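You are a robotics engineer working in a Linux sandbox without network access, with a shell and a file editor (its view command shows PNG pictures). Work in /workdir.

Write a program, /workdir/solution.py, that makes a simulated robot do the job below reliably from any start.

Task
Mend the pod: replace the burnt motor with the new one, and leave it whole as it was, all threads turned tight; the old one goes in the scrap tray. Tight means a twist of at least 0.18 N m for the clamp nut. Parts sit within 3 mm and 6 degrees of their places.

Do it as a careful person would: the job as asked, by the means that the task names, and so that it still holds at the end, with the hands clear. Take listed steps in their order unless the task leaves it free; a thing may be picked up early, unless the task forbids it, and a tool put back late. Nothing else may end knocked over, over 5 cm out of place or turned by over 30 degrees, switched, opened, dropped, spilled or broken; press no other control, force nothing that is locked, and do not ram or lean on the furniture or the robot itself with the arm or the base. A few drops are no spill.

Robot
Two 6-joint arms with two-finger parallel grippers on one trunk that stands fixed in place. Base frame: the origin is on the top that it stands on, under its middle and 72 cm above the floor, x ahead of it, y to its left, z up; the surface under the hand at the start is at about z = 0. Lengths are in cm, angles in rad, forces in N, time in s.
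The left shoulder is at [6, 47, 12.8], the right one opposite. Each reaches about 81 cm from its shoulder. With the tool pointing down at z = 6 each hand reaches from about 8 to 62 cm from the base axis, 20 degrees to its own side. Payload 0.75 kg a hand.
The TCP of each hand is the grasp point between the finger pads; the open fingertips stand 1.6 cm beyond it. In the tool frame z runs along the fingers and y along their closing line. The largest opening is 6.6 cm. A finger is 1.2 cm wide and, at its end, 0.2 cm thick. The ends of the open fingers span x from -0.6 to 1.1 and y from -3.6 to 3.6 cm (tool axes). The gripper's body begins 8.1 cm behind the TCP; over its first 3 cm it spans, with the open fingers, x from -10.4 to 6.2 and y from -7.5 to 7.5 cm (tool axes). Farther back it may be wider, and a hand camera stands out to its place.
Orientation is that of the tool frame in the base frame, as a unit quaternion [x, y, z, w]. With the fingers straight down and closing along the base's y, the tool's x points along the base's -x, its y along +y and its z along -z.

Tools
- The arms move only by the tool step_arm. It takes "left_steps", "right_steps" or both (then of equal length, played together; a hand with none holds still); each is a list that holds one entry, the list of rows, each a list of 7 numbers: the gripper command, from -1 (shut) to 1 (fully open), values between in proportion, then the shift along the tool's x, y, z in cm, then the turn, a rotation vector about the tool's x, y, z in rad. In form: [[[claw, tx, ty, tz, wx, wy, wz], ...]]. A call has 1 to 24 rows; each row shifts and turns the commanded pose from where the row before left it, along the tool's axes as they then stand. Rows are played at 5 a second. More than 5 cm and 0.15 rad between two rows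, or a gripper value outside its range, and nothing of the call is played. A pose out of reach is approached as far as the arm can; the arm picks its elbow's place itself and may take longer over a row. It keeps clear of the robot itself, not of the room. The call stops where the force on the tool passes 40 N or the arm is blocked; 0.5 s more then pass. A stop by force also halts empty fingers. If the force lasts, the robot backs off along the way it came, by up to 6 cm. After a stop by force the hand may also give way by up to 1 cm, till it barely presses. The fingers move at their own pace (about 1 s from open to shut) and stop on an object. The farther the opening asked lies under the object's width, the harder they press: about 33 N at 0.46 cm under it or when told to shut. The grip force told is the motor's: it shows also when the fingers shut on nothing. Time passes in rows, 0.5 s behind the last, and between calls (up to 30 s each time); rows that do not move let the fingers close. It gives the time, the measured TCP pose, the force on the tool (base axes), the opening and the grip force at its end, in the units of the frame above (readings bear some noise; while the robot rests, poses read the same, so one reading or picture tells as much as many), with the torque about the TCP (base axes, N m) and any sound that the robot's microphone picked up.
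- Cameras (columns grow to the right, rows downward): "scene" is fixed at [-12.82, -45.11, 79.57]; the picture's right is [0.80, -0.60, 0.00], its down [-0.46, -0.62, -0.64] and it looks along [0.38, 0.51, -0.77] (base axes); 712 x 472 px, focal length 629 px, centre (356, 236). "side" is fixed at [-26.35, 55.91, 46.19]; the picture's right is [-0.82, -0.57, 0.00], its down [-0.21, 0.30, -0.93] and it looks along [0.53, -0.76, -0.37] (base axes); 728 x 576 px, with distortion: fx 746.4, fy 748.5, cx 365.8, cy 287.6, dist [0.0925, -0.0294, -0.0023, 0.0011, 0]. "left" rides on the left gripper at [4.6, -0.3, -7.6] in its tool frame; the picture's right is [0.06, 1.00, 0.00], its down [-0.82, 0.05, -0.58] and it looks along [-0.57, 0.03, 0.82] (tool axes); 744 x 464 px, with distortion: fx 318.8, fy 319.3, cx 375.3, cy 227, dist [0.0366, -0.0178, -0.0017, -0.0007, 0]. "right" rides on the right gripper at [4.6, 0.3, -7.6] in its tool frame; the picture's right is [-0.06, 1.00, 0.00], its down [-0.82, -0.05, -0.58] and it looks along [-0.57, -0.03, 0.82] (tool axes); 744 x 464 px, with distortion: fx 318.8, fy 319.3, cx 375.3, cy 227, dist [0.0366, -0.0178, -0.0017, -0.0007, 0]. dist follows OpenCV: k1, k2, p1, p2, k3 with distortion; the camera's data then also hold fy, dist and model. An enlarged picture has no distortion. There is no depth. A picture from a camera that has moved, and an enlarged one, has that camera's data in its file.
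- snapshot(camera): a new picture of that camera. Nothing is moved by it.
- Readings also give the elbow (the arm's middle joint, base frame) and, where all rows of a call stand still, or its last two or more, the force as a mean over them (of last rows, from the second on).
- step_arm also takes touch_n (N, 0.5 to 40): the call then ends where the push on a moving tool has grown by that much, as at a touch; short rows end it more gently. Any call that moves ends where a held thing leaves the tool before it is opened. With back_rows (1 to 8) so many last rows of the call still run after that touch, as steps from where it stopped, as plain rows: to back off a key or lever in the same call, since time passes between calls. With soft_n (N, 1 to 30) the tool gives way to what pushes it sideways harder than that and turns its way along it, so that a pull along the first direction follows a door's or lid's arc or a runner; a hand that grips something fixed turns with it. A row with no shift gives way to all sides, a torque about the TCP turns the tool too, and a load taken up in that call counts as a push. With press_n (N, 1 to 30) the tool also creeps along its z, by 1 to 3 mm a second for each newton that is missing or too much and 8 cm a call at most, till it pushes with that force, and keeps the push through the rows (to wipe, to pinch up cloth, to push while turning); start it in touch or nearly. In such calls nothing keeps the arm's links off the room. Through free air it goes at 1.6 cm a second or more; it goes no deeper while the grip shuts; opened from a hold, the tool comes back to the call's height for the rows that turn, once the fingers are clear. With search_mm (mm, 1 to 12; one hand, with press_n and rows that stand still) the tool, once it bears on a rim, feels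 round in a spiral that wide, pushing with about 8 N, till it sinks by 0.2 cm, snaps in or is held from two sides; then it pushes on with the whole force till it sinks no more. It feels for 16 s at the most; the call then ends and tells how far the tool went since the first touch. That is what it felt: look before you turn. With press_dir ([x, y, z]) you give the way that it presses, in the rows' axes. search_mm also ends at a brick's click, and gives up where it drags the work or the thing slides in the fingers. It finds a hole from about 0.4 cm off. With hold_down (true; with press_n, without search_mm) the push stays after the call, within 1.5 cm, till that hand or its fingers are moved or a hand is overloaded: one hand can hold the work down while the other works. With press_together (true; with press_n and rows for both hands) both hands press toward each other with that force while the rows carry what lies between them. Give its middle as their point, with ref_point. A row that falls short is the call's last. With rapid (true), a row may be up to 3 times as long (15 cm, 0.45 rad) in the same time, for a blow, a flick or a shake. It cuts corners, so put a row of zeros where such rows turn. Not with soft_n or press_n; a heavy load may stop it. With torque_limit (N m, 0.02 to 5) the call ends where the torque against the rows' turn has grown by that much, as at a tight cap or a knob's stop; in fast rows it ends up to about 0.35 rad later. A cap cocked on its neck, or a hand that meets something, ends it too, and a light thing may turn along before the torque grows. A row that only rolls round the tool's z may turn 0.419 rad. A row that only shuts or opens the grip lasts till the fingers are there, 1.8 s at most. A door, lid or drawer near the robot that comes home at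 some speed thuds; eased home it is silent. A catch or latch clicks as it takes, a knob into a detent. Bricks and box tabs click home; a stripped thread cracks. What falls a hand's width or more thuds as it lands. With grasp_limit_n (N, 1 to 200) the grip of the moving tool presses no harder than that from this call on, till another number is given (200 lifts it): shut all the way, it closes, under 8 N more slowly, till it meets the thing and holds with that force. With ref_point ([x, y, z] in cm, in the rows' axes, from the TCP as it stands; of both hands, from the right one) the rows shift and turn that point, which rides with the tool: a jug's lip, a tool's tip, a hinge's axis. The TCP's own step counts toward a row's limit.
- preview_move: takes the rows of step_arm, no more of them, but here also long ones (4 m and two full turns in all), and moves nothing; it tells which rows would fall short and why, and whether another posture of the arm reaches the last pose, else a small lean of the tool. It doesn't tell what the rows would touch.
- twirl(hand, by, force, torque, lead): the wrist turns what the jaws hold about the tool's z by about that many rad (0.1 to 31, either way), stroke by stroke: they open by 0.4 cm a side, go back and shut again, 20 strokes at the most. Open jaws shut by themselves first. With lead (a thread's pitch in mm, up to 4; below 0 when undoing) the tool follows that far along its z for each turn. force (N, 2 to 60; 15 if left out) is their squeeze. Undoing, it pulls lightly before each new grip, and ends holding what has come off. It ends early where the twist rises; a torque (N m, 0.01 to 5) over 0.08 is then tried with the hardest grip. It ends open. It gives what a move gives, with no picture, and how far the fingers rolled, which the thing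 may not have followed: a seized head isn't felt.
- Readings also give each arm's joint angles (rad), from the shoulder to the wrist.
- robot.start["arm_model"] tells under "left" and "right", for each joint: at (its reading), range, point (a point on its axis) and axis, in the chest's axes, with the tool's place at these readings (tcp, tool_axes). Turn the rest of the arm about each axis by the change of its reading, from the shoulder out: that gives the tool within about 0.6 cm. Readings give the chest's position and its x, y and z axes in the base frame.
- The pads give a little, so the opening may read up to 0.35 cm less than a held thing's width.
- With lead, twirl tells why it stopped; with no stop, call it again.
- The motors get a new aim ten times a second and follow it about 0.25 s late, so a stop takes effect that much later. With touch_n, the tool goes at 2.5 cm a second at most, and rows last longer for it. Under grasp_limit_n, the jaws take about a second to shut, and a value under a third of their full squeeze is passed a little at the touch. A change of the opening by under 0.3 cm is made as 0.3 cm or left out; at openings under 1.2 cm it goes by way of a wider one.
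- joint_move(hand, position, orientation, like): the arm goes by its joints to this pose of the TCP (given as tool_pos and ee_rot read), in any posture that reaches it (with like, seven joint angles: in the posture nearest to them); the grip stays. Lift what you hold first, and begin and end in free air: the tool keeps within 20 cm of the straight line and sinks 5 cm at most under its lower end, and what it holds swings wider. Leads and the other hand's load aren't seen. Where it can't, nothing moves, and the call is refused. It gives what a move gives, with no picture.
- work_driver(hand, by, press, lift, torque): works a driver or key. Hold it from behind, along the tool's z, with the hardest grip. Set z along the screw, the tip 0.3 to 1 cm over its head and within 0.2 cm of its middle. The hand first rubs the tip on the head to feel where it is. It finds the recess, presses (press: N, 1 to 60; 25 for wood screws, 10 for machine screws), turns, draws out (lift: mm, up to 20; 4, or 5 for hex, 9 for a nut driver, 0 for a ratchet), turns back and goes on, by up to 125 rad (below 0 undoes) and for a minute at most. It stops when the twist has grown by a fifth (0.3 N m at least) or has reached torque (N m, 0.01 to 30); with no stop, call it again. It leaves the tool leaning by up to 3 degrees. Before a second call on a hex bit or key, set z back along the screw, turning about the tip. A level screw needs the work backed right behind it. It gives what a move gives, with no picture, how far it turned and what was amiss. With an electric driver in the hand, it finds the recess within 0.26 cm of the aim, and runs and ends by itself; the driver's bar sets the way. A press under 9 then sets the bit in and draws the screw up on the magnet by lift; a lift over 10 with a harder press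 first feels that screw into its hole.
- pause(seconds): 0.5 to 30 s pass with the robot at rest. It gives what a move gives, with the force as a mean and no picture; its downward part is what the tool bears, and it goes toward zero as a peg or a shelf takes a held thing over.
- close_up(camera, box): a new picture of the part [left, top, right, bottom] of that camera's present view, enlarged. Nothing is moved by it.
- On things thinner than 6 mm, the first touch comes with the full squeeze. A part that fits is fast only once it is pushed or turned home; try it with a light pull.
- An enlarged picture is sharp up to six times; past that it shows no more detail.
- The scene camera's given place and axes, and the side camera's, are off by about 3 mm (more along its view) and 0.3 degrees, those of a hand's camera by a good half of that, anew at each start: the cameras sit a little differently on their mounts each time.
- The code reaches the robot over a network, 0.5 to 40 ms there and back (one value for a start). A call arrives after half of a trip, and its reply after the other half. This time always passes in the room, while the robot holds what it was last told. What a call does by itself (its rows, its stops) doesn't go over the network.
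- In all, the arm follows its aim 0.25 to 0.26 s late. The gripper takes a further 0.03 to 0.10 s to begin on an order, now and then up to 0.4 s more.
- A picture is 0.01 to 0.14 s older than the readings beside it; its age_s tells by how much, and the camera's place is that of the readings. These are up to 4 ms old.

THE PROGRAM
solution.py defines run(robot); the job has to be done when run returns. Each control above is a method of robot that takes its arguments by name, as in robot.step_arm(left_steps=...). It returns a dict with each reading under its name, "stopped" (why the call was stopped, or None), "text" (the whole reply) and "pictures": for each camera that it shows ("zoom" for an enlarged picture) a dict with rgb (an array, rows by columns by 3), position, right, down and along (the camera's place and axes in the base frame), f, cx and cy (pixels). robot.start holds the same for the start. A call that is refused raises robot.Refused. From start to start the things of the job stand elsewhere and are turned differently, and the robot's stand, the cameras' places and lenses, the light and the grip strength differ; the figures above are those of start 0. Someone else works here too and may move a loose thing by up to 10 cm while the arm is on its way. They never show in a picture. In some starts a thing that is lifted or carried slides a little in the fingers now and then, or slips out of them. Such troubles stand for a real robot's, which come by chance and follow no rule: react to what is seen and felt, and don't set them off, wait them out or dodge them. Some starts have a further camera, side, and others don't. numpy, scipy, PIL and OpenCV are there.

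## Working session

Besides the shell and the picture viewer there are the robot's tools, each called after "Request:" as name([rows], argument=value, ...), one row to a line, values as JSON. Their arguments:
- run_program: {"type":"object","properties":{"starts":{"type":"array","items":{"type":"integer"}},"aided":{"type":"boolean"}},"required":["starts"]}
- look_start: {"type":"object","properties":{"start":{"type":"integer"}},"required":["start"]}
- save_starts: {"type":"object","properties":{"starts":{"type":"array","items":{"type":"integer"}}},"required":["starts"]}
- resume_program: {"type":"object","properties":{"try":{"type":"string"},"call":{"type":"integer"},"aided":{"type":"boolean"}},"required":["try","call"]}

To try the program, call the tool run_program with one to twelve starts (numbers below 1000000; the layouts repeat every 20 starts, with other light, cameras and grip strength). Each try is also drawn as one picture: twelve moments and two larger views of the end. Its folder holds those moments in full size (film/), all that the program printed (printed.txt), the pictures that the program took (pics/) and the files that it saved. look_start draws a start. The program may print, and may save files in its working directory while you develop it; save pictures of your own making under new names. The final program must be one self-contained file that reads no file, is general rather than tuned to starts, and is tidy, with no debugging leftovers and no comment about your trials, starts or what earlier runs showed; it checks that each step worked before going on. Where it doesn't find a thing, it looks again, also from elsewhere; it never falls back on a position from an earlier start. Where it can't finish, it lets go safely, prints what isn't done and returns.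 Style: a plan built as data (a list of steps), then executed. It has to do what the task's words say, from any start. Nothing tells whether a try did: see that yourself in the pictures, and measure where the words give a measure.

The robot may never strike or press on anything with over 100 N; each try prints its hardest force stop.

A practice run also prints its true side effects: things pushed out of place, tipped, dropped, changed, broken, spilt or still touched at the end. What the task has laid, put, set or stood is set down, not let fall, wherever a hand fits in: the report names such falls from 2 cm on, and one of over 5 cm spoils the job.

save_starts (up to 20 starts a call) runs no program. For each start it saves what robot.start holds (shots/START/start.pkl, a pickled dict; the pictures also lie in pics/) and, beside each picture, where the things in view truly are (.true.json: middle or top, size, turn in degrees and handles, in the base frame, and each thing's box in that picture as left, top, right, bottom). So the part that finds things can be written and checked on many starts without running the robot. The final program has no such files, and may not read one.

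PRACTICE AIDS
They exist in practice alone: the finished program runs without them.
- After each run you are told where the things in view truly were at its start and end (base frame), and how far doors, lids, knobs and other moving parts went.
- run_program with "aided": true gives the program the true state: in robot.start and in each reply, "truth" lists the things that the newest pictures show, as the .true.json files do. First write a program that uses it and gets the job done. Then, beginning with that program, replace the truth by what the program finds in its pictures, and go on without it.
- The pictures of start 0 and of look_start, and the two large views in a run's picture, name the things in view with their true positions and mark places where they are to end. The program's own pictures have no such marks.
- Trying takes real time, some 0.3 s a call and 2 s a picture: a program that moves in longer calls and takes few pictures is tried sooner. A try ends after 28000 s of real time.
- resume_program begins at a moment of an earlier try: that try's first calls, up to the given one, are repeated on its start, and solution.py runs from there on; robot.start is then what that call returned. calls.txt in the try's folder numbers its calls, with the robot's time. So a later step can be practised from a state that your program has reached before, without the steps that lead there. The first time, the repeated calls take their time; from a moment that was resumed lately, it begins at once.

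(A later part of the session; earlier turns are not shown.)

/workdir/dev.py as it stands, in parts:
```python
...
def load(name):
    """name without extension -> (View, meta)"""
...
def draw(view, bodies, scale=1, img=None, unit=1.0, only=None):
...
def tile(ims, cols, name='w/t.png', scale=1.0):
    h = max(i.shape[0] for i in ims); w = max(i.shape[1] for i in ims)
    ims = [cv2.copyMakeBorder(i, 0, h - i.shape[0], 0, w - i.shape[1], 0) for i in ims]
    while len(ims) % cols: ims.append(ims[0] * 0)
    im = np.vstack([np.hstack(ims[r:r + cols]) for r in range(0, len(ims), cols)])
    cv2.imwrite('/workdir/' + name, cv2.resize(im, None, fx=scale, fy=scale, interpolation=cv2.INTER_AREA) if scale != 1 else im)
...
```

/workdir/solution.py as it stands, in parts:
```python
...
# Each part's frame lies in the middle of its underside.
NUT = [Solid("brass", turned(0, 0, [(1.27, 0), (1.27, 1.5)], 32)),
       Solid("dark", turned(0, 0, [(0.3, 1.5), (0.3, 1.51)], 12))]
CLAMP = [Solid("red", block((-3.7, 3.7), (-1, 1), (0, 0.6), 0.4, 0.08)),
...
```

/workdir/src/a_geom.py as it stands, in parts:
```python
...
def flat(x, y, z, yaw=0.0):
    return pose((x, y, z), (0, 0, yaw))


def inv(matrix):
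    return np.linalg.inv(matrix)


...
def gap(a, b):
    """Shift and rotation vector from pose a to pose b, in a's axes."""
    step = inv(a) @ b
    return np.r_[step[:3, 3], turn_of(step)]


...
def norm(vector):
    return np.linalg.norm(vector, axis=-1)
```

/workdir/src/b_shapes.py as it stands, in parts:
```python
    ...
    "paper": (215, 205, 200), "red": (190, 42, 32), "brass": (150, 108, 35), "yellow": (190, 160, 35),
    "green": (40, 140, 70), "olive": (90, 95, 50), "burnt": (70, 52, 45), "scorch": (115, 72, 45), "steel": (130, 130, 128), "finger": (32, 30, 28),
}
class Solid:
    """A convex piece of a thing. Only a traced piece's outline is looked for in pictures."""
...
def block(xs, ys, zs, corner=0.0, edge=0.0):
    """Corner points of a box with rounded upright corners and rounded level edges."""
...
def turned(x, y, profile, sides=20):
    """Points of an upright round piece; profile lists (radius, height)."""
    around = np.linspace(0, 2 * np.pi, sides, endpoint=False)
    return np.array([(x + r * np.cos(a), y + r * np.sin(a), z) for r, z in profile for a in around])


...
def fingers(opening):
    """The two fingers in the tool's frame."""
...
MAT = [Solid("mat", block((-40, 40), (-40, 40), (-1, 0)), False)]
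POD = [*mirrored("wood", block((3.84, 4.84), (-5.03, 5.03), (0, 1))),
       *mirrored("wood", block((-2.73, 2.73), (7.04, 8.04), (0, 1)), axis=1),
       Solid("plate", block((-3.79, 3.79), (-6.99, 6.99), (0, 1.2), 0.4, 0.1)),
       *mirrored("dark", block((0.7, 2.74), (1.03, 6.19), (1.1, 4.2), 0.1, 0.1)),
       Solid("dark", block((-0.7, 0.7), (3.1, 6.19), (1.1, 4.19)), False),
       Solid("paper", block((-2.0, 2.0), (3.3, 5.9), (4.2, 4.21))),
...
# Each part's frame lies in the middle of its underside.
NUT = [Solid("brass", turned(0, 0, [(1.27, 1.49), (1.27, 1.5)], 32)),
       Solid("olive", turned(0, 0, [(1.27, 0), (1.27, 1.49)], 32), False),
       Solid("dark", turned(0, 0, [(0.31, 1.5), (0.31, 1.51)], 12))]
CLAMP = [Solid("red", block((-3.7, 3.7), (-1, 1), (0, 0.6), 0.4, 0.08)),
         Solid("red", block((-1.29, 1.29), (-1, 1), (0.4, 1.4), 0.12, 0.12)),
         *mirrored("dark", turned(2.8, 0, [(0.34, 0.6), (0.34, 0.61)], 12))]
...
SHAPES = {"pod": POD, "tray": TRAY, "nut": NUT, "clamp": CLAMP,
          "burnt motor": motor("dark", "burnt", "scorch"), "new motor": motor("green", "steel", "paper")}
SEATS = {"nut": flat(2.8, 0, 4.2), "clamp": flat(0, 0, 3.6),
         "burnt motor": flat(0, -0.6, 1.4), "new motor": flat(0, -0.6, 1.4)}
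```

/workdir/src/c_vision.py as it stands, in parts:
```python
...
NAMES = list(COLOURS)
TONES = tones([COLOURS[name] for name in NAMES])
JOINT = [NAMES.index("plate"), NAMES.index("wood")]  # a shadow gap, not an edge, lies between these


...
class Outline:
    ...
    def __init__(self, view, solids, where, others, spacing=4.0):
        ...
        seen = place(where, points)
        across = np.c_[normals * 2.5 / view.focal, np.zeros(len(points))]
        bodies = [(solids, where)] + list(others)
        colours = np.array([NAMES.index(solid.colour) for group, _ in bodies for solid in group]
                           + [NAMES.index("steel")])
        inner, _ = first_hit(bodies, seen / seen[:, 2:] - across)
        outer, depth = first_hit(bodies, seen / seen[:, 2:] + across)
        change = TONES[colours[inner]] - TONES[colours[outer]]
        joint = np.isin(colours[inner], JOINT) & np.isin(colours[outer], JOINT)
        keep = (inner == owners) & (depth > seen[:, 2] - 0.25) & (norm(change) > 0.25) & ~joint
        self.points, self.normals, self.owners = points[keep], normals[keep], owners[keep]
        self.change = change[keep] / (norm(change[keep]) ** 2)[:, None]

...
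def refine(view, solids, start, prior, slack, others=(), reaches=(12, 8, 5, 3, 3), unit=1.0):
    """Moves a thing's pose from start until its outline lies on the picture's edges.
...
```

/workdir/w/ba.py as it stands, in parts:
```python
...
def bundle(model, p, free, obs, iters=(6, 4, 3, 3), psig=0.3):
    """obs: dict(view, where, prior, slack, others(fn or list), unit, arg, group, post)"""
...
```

View /workdir/w/t.png

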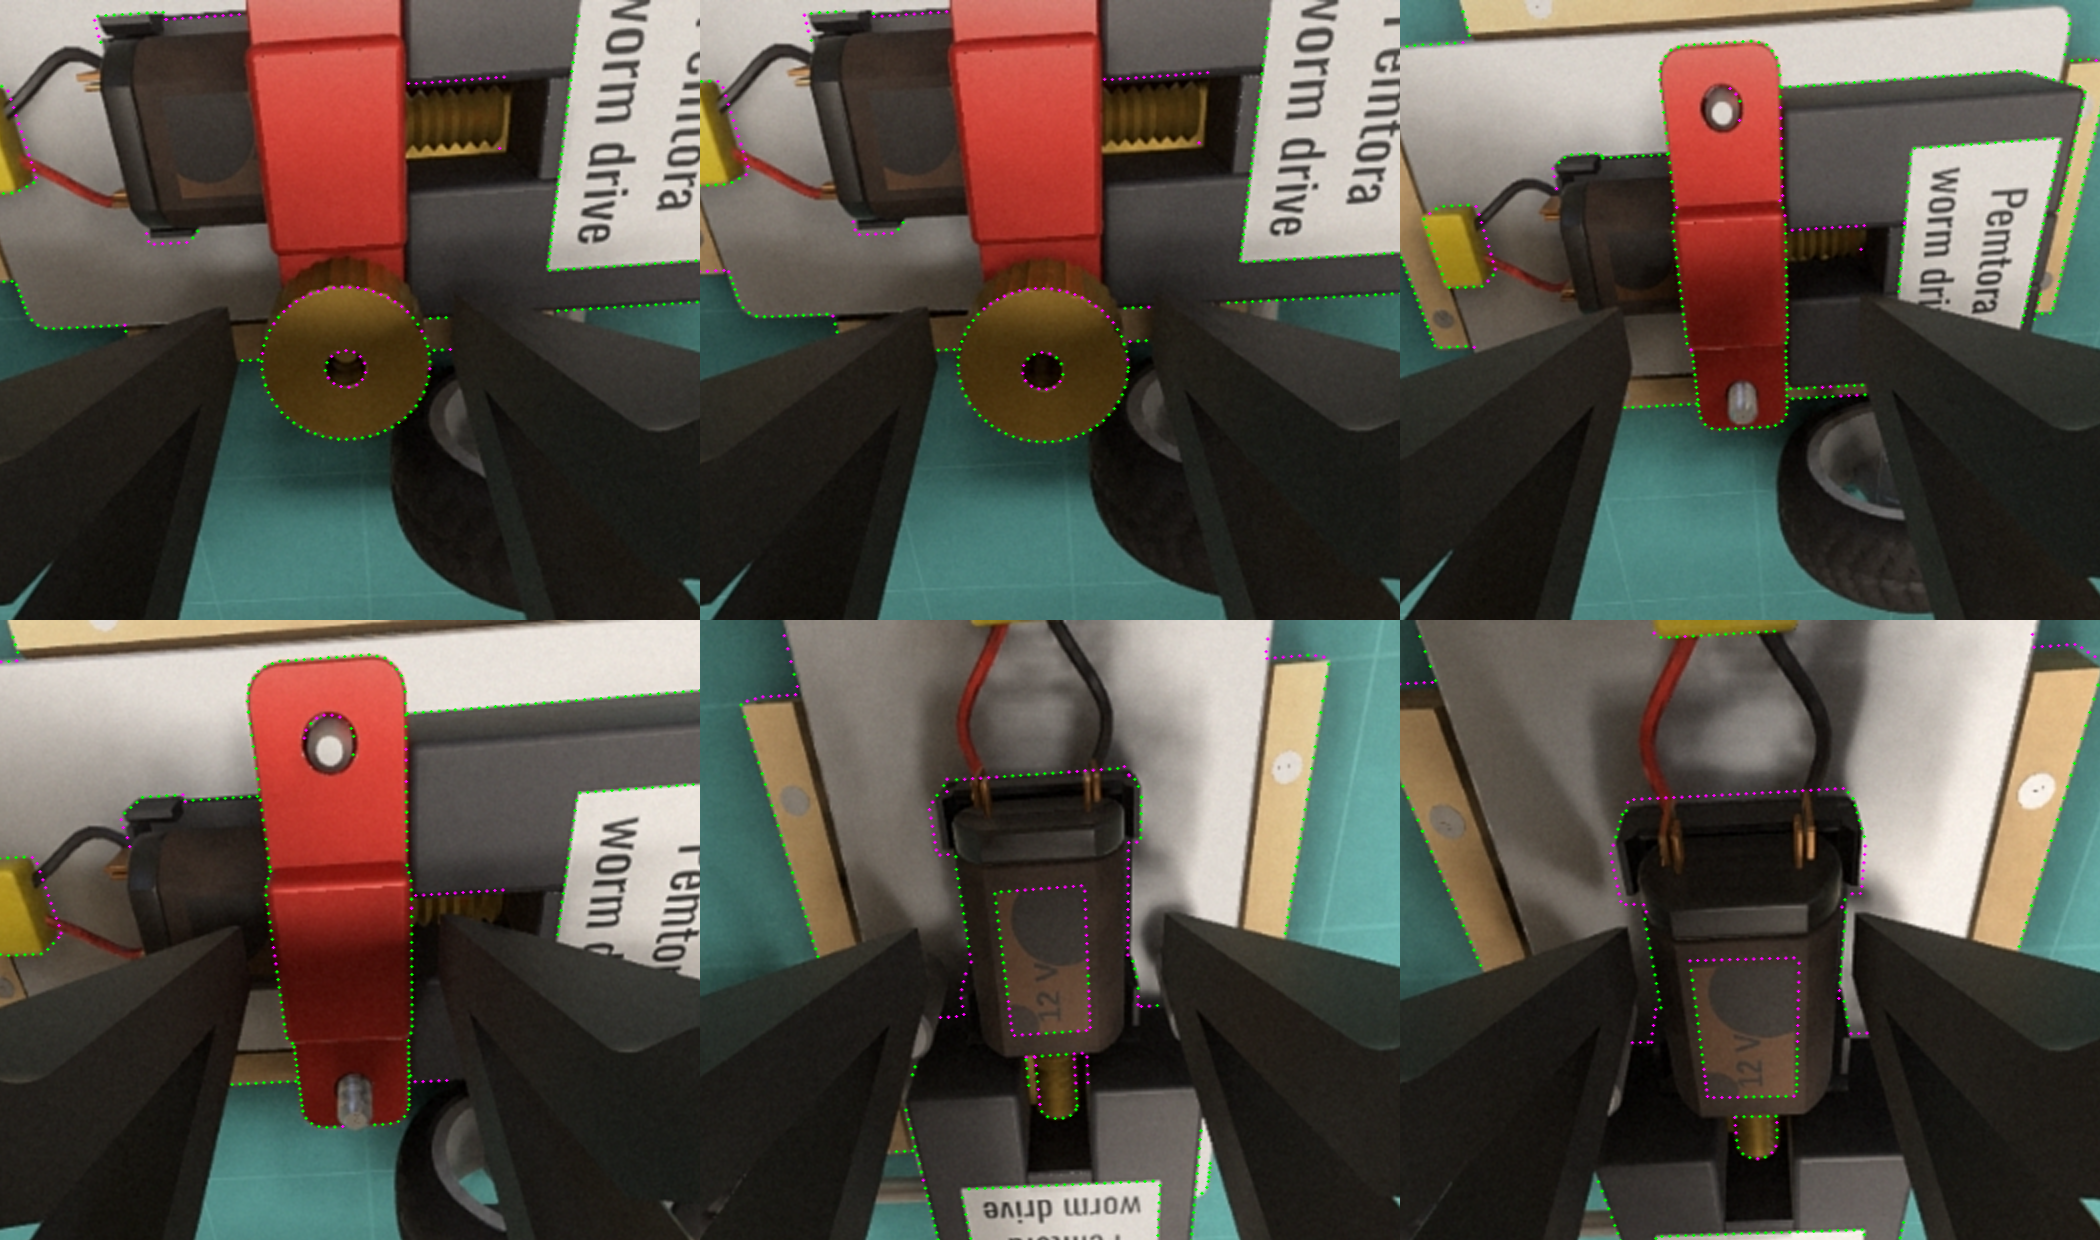

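```bash
cd /workdir && python3 - <<'E'
s=open('src/b_shapes.py').read()
s=s.replace('''NUT = [Solid("brass", turned(0, 0, [(1.27, 1.49), (1.27, 1.5)], 32)),
       Solid("olive", turned(0, 0, [(1.27, 0), (1.27, 1.49)], 32), False),
       Solid("dark", turned(0, 0, [(0.31, 1.5), (0.31, 1.51)], 12))]''','''NUT = [Solid("brass", turned(0, 0, [(1.27, 0), (1.27, 1.5)], 32)),
       Solid("bore", turned(0, 0, [(0.31, -0.005), (0.31, 1.505)], 16))]''')
s=s.replace('"olive": (90, 95, 50),','"bore": (65, 45, 15),')
open('src/b_shapes.py','w').write(s)
s=open('src/c_vision.py').read()
s=s.replace('''JOINT = [NAMES.index("plate"), NAMES.index("wood")]  # a shadow gap, not an edge, lies between these
''','''# A shadow gap or a reflection, not a clean edge, lies between these colours.
BLURRED = np.array([[{a, b} in ({"plate", "wood"}, {"brass", "red"}) for a in NAMES] for b in NAMES])
''')
s=s.replace('''        joint = np.isin(colours[inner], JOINT) & np.isin(colours[outer], JOINT)
        keep = (inner == owners) & (depth > seen[:, 2] - 0.25) & (norm(change) > 0.25) & ~joint
''','''        keep = (inner == owners) & (depth > seen[:, 2] - 0.25) & (norm(change) > 0.25)
        keep &= ~BLURRED[colours[inner], colours[outer]]
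''')
open('src/c_vision.py','w').write(s)
E
cat > w/m6.py <<'E'
exec(open('/workdir/w/ba.py').read())
Q0 = dict(r=1.27, h=0.31, top=1.5)
def nut(p, arg=None):
    return [Solid('brass', turned(0, 0, [(p['r'], 0), (p['r'], 1.5)], 48)), Solid('bore', turned(0, 0, [(p['h'], 1.5), (p['h'], 1.505)], 24))]
obs=[]
for a,b in ((14,15),(43,44),(62,63),(92,93),(113,114),(143,144),(162,163)):
    for n,u in ((a,1),(b,2.5)):
        v,d=load('runs/008_start0/p%04d'%n); d=load('runs/008_start0/p%04d'%a)[1]
        z=[t for t in d['truth'] if t['name']=='clamp nut' and 'centre' in t][0]['centre'][2]; pod=d['pod']; q=pod@SEATS['nut']@flat(0,0,z-6.93 if z>7 else z-6.9)
        oth=[(fingers(d['opening']),inv(d['mount'])),(MAT,pod),(POD,pod),(CLAMP,pod@SEATS['clamp'])]
        obs.append(dict(view=v,where=q,prior=q,slack=[.01,.01,.04,.003,.003,.001],unit=u,group=a,others=oth))
p=bundle(nut,Q0,['r','h'],obs,(4,3,3,2))
for o in obs:
    r=refine(o['view'],nut(p),o['prior'],o['prior'],[.5,.5,.5,.05,.05,.001],o['others'],(6,4,3,3),o['unit']); g=gap(o['prior'],r.where)
    print(o['unit'],'%.2f n%d'%(r.share,r.count),g[:3].round(2),np.degrees(g[3:]).round(1),r.spread[:3].round(2),np.degrees(r.spread[3:]).round(1)); o['where']=r.where
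tile([draw(o['view'],[(nut(p),o['where'])]+o['others'],unit=o['unit'],only=[0]) for o in obs[1:8:2]],2)
Q0 = dict(sx=0.7, gx=1.7, gz=2.45, r0=-3.55, b0=-3.7, ti=0.1)
def pod(p,arg=None):
    S=[Solid(s.colour,s.points,s.traced) for s in POD]
    for k,side in ((5,-1),(6,1)): S[k]=Solid('dark',block((p['sx'],2.74),(1.03,6.19),(1.1,4.2),0.1,0.1)*(side,1,1))
    S[10]=Solid('dark',block((-1.6,1.6),(p['b0'],1.1),(1.1,1.4)))
    for k,side in ((12,-1),(13,1)): S[k]=Solid('dark',block((1.45,p['gx']),(p['r0'],-2.8),(1.1,p['gz']))*(side,1,1))
    for k,side in ((14,-1),(15,1)): S[k]=Solid('dark',block((1.45,p['gx']),(-0.19,0.92),(1.1,p['gz']))*(side,1,1))
    return S
obs=[]
for f in sorted(glob.glob('runs/00[89]_start0/p0*.pkl')+glob.glob('runs/01[0-3]_start0/p0*.pkl')):
    v,d=load(f[:-4])
    if d['cam']!='right' or 'error' not in d or d['tag'] in ('new','burnt','set','over burnt','low','over nut') or f.endswith(('012_start0/p0032.pkl','011_start0/p0013.pkl')) or ('012' in f and d['tag']=='empty'): continue
    pr=d['pod']; oth=[(fingers(d['opening']),inv(d['mount'])),(MAT,pr)]+[(SHAPES[n],pr@SEATS[n]) for n in d['on']]+([(SHAPES[d['held'][0]],inv(d['mount'])@d['held'][1])] if d['held'] else [])
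    obs.append(dict(view=v,where=pr,prior=pr,slack=[.3,.3,.3,.03,.03,.03],others=oth))
p=bundle(pod,Q0,['sx','gx','gz','r0','b0'],obs,(5,4,3,3))
E
python3 w/m6.py
```

```text
reach 4 share 0.637
reach 3 share 0.809
reach 3 share 0.821
reach 2 share 0.829
r=1.268(0.002), h=0.303(0.002)
1 0.87 n60 [-0.01  0.02 -0.  ] [ 0.1 -0.1  0. ] [0.06 0.03 0.08] [1.3 1.8 0.1]
2.5 0.73 n77 [-0.01  0.01 -0.02] [0.2 0.  0. ] [0.04 0.02 0.05] [0.8 1.2 0.1]
1 0.84 n58 [-0.04  0.02  0.02] [-0.3 -0.2 -0. ] [0.07 0.03 0.09] [1.4 1.9 0.1]
2.5 0.72 n75 [-0.    0.02 -0.05] [ 0.1 -0.3  0. ] [0.04 0.02 0.05] [0.9 1.2 0.1]
1 0.87 n61 [-0.03  0.03  0.03] [ 0.2 -0.1  0. ] [0.06 0.03 0.08] [1.4 1.8 0.1]
2.5 0.73 n80 [-0.02  0.   -0.01] [-0.5  0.2 -0. ] [0.04 0.02 0.05] [0.9 1.1 0.1]
1 0.86 n61 [ 0.01  0.01 -0.04] [ 0.1 -0.4  0. ] [0.06 0.03 0.08] [1.4 1.6 0.1]
2.5 0.79 n86 [ 0.04 -0.   -0.05] [ 0.3 -0.4  0. ] [0.04 0.02 0.05] [0.9 1.1 0.1]
1 0.87 n62 [-0.01  0.02 -0.01] [-0.4 -0.1  0. ] [0.07 0.03 0.08] [1.5 1.6 0.1]
2.5 0.75 n82 [ 0.02  0.01 -0.05] [-0.4 -0.6 -0. ] [0.04 0.02 0.05] [0.9 1.  0.1]
1 0.90 n63 [ 0.01  0.01 -0.05] [ 0.1 -0.4  0. ] [0.06 0.03 0.08] [1.3 1.5 0.1]
2.5 0.77 n85 [-0.02  0.01 -0.01] [-0.1 -0.2 -0. ] [0.04 0.02 0.05] [0.8 1.  0.1]
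1 0.90 n63 [ 0.02  0.04 -0.06] [ 0.1 -0.5 -0. ] [0.06 0.03 0.08] [1.3 1.5 0.1]
2.5 0.82 n89 [ 0.03  0.02 -0.08] [-0.4 -0.6  0. ] [0.04 0.02 0.05] [0.9 1.1 0.1]
reach 5 share 0.807
reach 4 share 0.84
reach 3 share 0.845
reach 3 share 0.843
sx=0.746(0.005), gx=1.689(0.002), gz=2.160(0.015), r0=-3.585(0.006), b0=-3.655(0.010)
```

View /workdir/w/t.png

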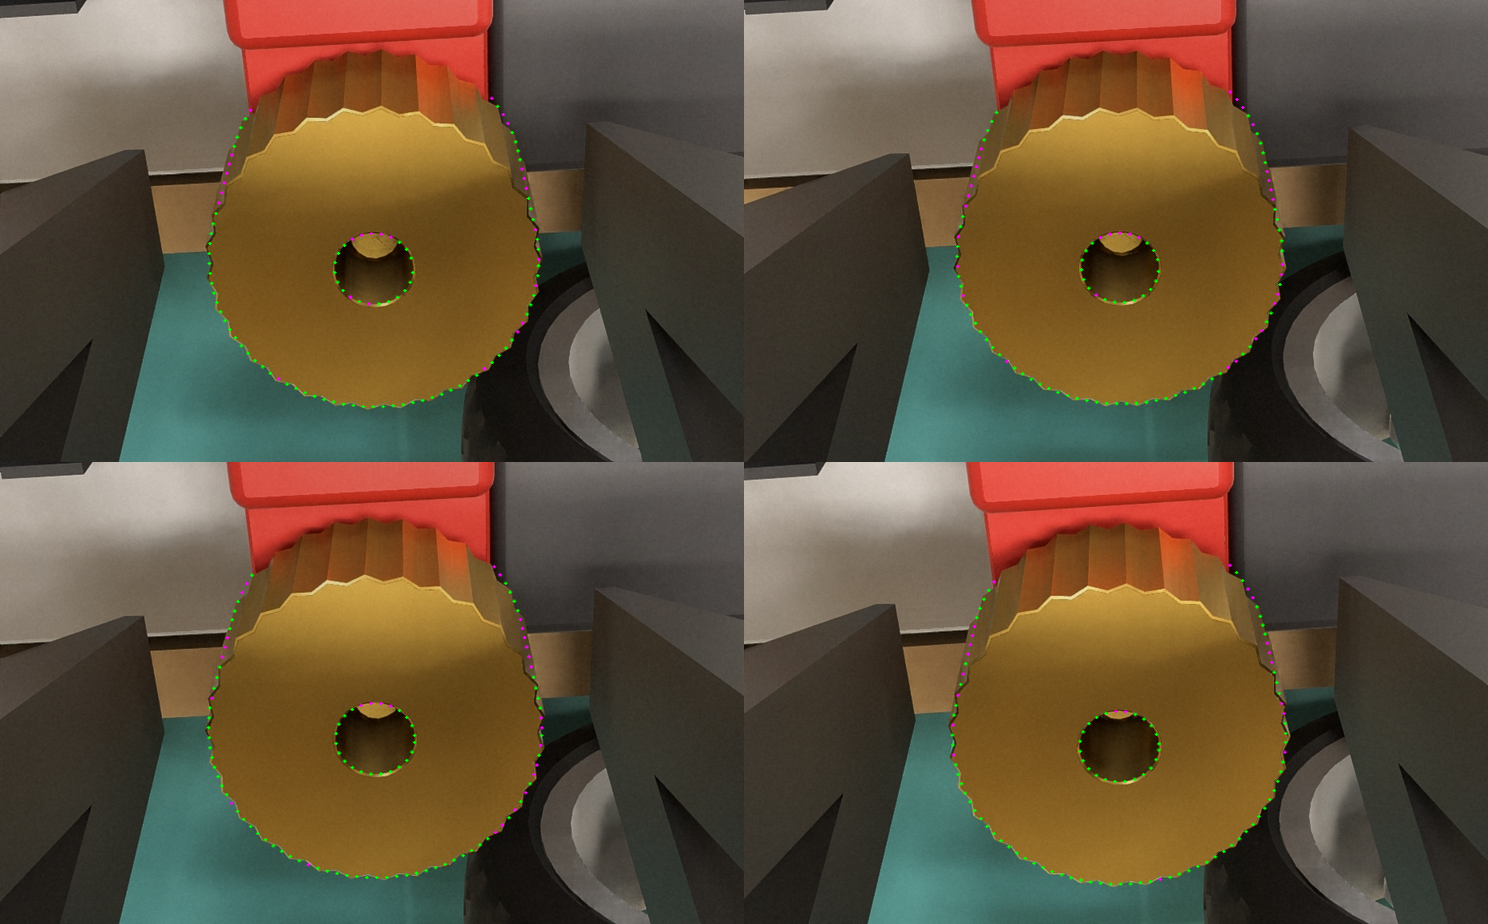

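```bash
cd /workdir && ls -la . src w && cat src/a_geom.py src/b_shapes.py
```

```text
.:
total 80
drwxr-xr-x  8 agent agent  4096 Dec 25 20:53 .
drwxr-xr-x 22 root  root   4096 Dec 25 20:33 ..
-rw-r--r--  1 agent agent  2385 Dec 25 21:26 dev.py
-rw-r--r--  1 agent agent  2404 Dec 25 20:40 explore_base.py
-rwxr-xr-x  1 agent agent    87 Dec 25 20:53 mk.sh
drwxr-xr-x  2 agent agent  4096 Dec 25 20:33 pics
drwxr-xr-x 16 agent agent  4096 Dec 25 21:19 runs
drwxr-xr-x 22 agent agent  4096 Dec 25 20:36 shots
-rw-r--r--  1 agent agent 33033 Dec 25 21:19 solution.py
drwxr-xr-x  2 agent agent  4096 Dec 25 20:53 src
drwxr-xr-x  3 agent agent  4096 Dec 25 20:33 start0
drwxr-xr-x  2 agent agent  4096 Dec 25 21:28 w

src:
total 44
drwxr-xr-x 2 agent agent  4096 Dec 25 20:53 .
drwxr-xr-x 8 agent agent  4096 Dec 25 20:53 ..
-rw-r--r-- 1 agent agent  1196 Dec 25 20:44 a_geom.py
-rw-r--r-- 1 agent agent  5579 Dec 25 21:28 b_shapes.py
-rw-r--r-- 1 agent agent 10063 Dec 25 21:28 c_vision.py
-rw-r--r-- 1 agent agent  8866 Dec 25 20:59 d_arm.py

w:
total 7240
drwxr-xr-x 2 agent agent    4096 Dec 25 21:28 .
drwxr-xr-x 8 agent agent    4096 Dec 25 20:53 ..
-rw-r--r-- 1 agent agent    1904 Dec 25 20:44 a_fit.pkl
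-rw-r--r-- 1 agent agent 5415191 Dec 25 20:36 all.png
-rw-r--r-- 1 agent agent    1128 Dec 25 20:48 an2.py
-rw-r--r-- 1 agent agent    1570 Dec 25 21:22 an3.py
-rw-r--r-- 1 agent agent     375 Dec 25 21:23 an4.py
-rw-r--r-- 1 agent agent    1373 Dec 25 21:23 an5.py
-rw-r--r-- 1 agent agent    1908 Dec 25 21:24 an6.py
-rw-r--r-- 1 agent agent   43367 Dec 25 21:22 arm0.pkl
-rw-r--r-- 1 agent agent   43367 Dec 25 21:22 arm1.pkl
-rw-r--r-- 1 agent agent    3667 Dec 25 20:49 ba.py
-rw-r--r-- 1 agent agent    2527 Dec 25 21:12 dbg.py
-rw-r--r-- 1 agent agent    1949 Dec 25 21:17 e10.py
-rw-r--r-- 1 agent agent    1145 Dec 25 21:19 e11.py
-rw-r--r-- 1 agent agent    1659 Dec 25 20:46 e2.py
-rw-r--r-- 1 agent agent    1222 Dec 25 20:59 e3.py
-rw-r--r-- 1 agent agent    1271 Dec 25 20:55 e4.py
-rw-r--r-- 1 agent agent     909 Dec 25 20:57 e5.py
-rw-r--r-- 1 agent agent    1186 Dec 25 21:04 e6.py
-rw-r--r-- 1 agent agent    1770 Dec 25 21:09 e7.py
-rw-r--r-- 1 agent agent    1196 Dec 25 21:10 e8.py
-rw-r--r-- 1 agent agent    1779 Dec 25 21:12 e9.py
-rw-r--r-- 1 agent agent    4358 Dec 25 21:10 ex_common.py
-rw-r--r-- 1 agent agent     317 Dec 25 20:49 fing.pkl
-rw-r--r-- 1 agent agent     317 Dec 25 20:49 fing2.pkl
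-rw-r--r-- 1 agent agent    2870 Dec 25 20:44 m0.py
-rw-r--r-- 1 agent agent    1095 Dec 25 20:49 m1.py
-rw-r--r-- 1 agent agent    2192 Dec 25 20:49 m1b.py
-rw-r--r-- 1 agent agent    1004 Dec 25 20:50 m2.py
-rw-r--r-- 1 agent agent    1557 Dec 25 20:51 m3.py
-rw-r--r-- 1 agent agent    1786 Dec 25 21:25 m4.py
-rw-r--r-- 1 agent agent    1467 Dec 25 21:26 m5.py
-rw-r--r-- 1 agent agent    2524 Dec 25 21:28 m6.py
-rw-r--r-- 1 agent agent 1759298 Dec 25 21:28 t.png
-rw-r--r-- 1 agent agent     395 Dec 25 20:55 t.py
-rw-r--r-- 1 agent agent    1656 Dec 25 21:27 t1.py
-rw-r--r-- 1 agent agent    2225 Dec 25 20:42 tri.py
import cv2
import numpy as np
from scipy.spatial import ConvexHull
from scipy.spatial.transform import Rotation

# ---------------------------------------------------------------- geometry

DOWN = np.diag([-1.0, 1.0, -1.0, 1.0])


def pose(at=(0, 0, 0), turn=(0, 0, 0)):
    """A 4 x 4 pose from a position and a rotation vector."""
    matrix = np.eye(4)
    matrix[:3, :3] = Rotation.from_rotvec(turn).as_matrix()
    matrix[:3, 3] = at
    return matrix


def flat(x, y, z, yaw=0.0):
    return pose((x, y, z), (0, 0, yaw))


def inv(matrix):
    return np.linalg.inv(matrix)


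def place(matrix, points):
    return np.asarray(points, float) @ matrix[:3, :3].T + matrix[:3, 3]


def turn_of(matrix):
    return Rotation.from_matrix(matrix[:3, :3]).as_rotvec()


def gap(a, b):
    """Shift and rotation vector from pose a to pose b, in a's axes."""
    step = inv(a) @ b
    return np.r_[step[:3, 3], turn_of(step)]


def yaw_of(matrix):
    return np.arctan2(matrix[1, 0], matrix[0, 0])


def tilt_of(matrix):
    return np.arccos(min(1.0, abs(matrix[2, 2])))


def wrap(angle):
    return (angle + np.pi) % (2 * np.pi) - np.pi


def norm(vector):
    return np.linalg.norm(vector, axis=-1)


# ---------------------------------------------------------------- shapes of the things

COLOURS = {
    "mat": (75, 160, 155), "wood": (205, 165, 115), "plate": (170, 165, 165), "dark": (55, 52, 52),
    "paper": (215, 205, 200), "red": (190, 42, 32), "brass": (150, 108, 35), "yellow": (190, 160, 35),
    "green": (40, 140, 70), "bore": (65, 45, 15), "burnt": (70, 52, 45), "scorch": (115, 72, 45), "steel": (130, 130, 128), "finger": (32, 30, 28),
}


class Solid:
    """A convex piece of a thing. Only a traced piece's outline is looked for in pictures."""

    def __init__(self, colour, points, traced=True):
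        hull = ConvexHull(points)
        self.colour, self.traced = colour, traced
        self.points = np.asarray(points, float)[hull.vertices]
        self.faces = np.unique(hull.equations.round(6), axis=0)


def block(xs, ys, zs, corner=0.0, edge=0.0):
    """Corner points of a box with rounded upright corners and rounded level edges."""
    arc = np.linspace(0, np.pi / 2, 4 if corner else 1)
    points = []
    for lean in np.linspace(0, np.pi / 2, 3 if edge else 1):
        radius, drop = corner - edge * (1 - np.cos(lean)), edge * (1 - np.sin(lean))
        for x, to_x in zip(xs, (-1, 1)):
            for y, to_y in zip(ys, (-1, 1)):
                for z in (zs[0] + drop, zs[1] - drop):
                    points += [(x + to_x * (radius * np.cos(a) - corner), y + to_y * (radius * np.sin(a) - corner), z)
                               for a in arc]
    return np.array(points)


def turned(x, y, profile, sides=20):
    """Points of an upright round piece; profile lists (radius, height)."""
    around = np.linspace(0, 2 * np.pi, sides, endpoint=False)
    return np.array([(x + r * np.cos(a), y + r * np.sin(a), z) for r, z in profile for a in around])


def lying(points):
    """Lays an upright piece down along y."""
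    return points[:, [0, 2, 1]]


def can(profile):
    """Points of a motor's body along y: round, with a flat above and below; profile lists (y, inset)."""
    arc = np.linspace(-1, 1, 7) * np.arcsin(1.1 / 1.4)
    return np.array([(side * (1.4 - inset) * np.cos(a), y, 1.1 + (1.4 - inset) * np.sin(a))
                     for side in (-1, 1) for a in arc for y, inset in profile])


def mirrored(colour, points, traced=True, axis=0):
    return [Solid(colour, points * np.where(np.arange(3) == axis, side, 1), traced) for side in (-1, 1)]


def motor(cap, body, label):
    return [Solid(cap, can([(-2.8, 0.13), (-2.7, 0.02), (-2.25, 0.02)])),
            Solid(body, can([(-2.25, 0), (1.2, 0)]), body != "steel"),
            Solid(label, block((-0.7, 0.7), (-1.91, 0.71), (2.2, 2.21))),
            Solid(body, lying(turned(0, 1.1, [(0.45, 1.2), (0.45, 1.5)], 8)), False),
            Solid("brass", lying(turned(0, 1.1, [(0.4, 1.5), (0.4, 3.3)], 12)))]


def fingers(opening):
    """The two fingers in the tool's frame."""
    tip = np.array([(x, y, 1.57) for x in (-0.105, 0.89) for y in (-0.01, 0.16)]
                   + [(x, y, -2.0) for x in (-1.37, 1.55) for y in (0.33, 1.9)])
    shank = np.array([(x, y, -1.7) for x in (-1.4, 1.7) for y in (0.25, 2.0)]
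                     + [(x, y, -6.5) for x in (-3.2, 3.0) for y in (0.3, 3.0)])
    apart = (0, opening / 2, 0)
    return mirrored("finger", tip + apart, True, 1) + mirrored("finger", shank + apart, False, 1)


# The pod's frame stands on the mat under the middle of the clamp; y runs along the motor to the gearbox.
MAT = [Solid("mat", block((-40, 40), (-40, 40), (-1, 0)), False)]
POD = [*mirrored("wood", block((3.84, 4.84), (-5.03, 5.03), (0, 1))),
       *mirrored("wood", block((-2.73, 2.73), (7.04, 8.04), (0, 1)), axis=1),
       Solid("plate", block((-3.79, 3.79), (-6.99, 6.99), (0, 1.2), 0.4, 0.1)),
       *mirrored("dark", block((0.7, 2.74), (1.03, 6.19), (1.1, 4.2), 0.1, 0.1)),
       Solid("dark", block((-0.7, 0.7), (3.1, 6.19), (1.1, 4.19)), False),
       Solid("paper", block((-2.0, 2.0), (3.3, 5.9), (4.2, 4.21))),
       Solid("yellow", block((-0.8, 0.8), (-6.71, -5.81), (1.1, 2.1), 0.1, 0.1)),
       Solid("dark", block((-1.6, 1.6), (-3.7, 1.1), (1.1, 1.4))),
       Solid("dark", block((-1.45, 1.45), (-3.68, -3.45), (1.1, 2.05))),
       *mirrored("dark", block((1.45, 1.7), (-3.55, -2.8), (1.1, 2.48))),
       *mirrored("dark", block((1.45, 1.7), (-0.19, 0.92), (1.1, 2.48))),
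       *mirrored("steel", turned(2.8, 0, [(0.65, 1.1), (0.65, 3.5)], 10), False),
       Solid("steel", turned(-2.8, 0, [(0.27, 3.5), (0.27, 4.5), (0.15, 4.75)], 8), False),
       Solid("steel", turned(2.8, 0, [(0.3, 3.5), (0.3, 4.85), (0.17, 5.0)], 8), False),
       Solid("dark", turned(3.45, 4.0, [(3.25, 5.4), (3.25, 7.8)], 12)[:, ::-1], False),
       Solid("steel", turned(3.45, 4.0, [(0.3, 2.7), (0.3, 5.4)], 6)[:, ::-1], False)]

# Each part's frame lies in the middle of its underside.
NUT = [Solid("brass", turned(0, 0, [(1.27, 0), (1.27, 1.5)], 32)),
       Solid("bore", turned(0, 0, [(0.31, -0.005), (0.31, 1.505)], 16))]
CLAMP = [Solid("red", block((-3.7, 3.7), (-1, 1), (0, 0.6), 0.4, 0.08)),
         Solid("red", block((-1.29, 1.29), (-1, 1), (0.4, 1.4), 0.12, 0.12)),
         *mirrored("dark", turned(2.8, 0, [(0.34, 0.6), (0.34, 0.61)], 12))]
TRAY = [Solid("yellow", block((-5.3, 5.3), (-6.3, 6.3), (0, 2.4)))]

SHAPES = {"pod": POD, "tray": TRAY, "nut": NUT, "clamp": CLAMP,
          "burnt motor": motor("dark", "burnt", "scorch"), "new motor": motor("green", "steel", "paper")}
SEATS = {"nut": flat(2.8, 0, 4.2), "clamp": flat(0, 0, 3.6),
         "burnt motor": flat(0, -0.6, 1.4), "new motor": flat(0, -0.6, 1.4)}
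```

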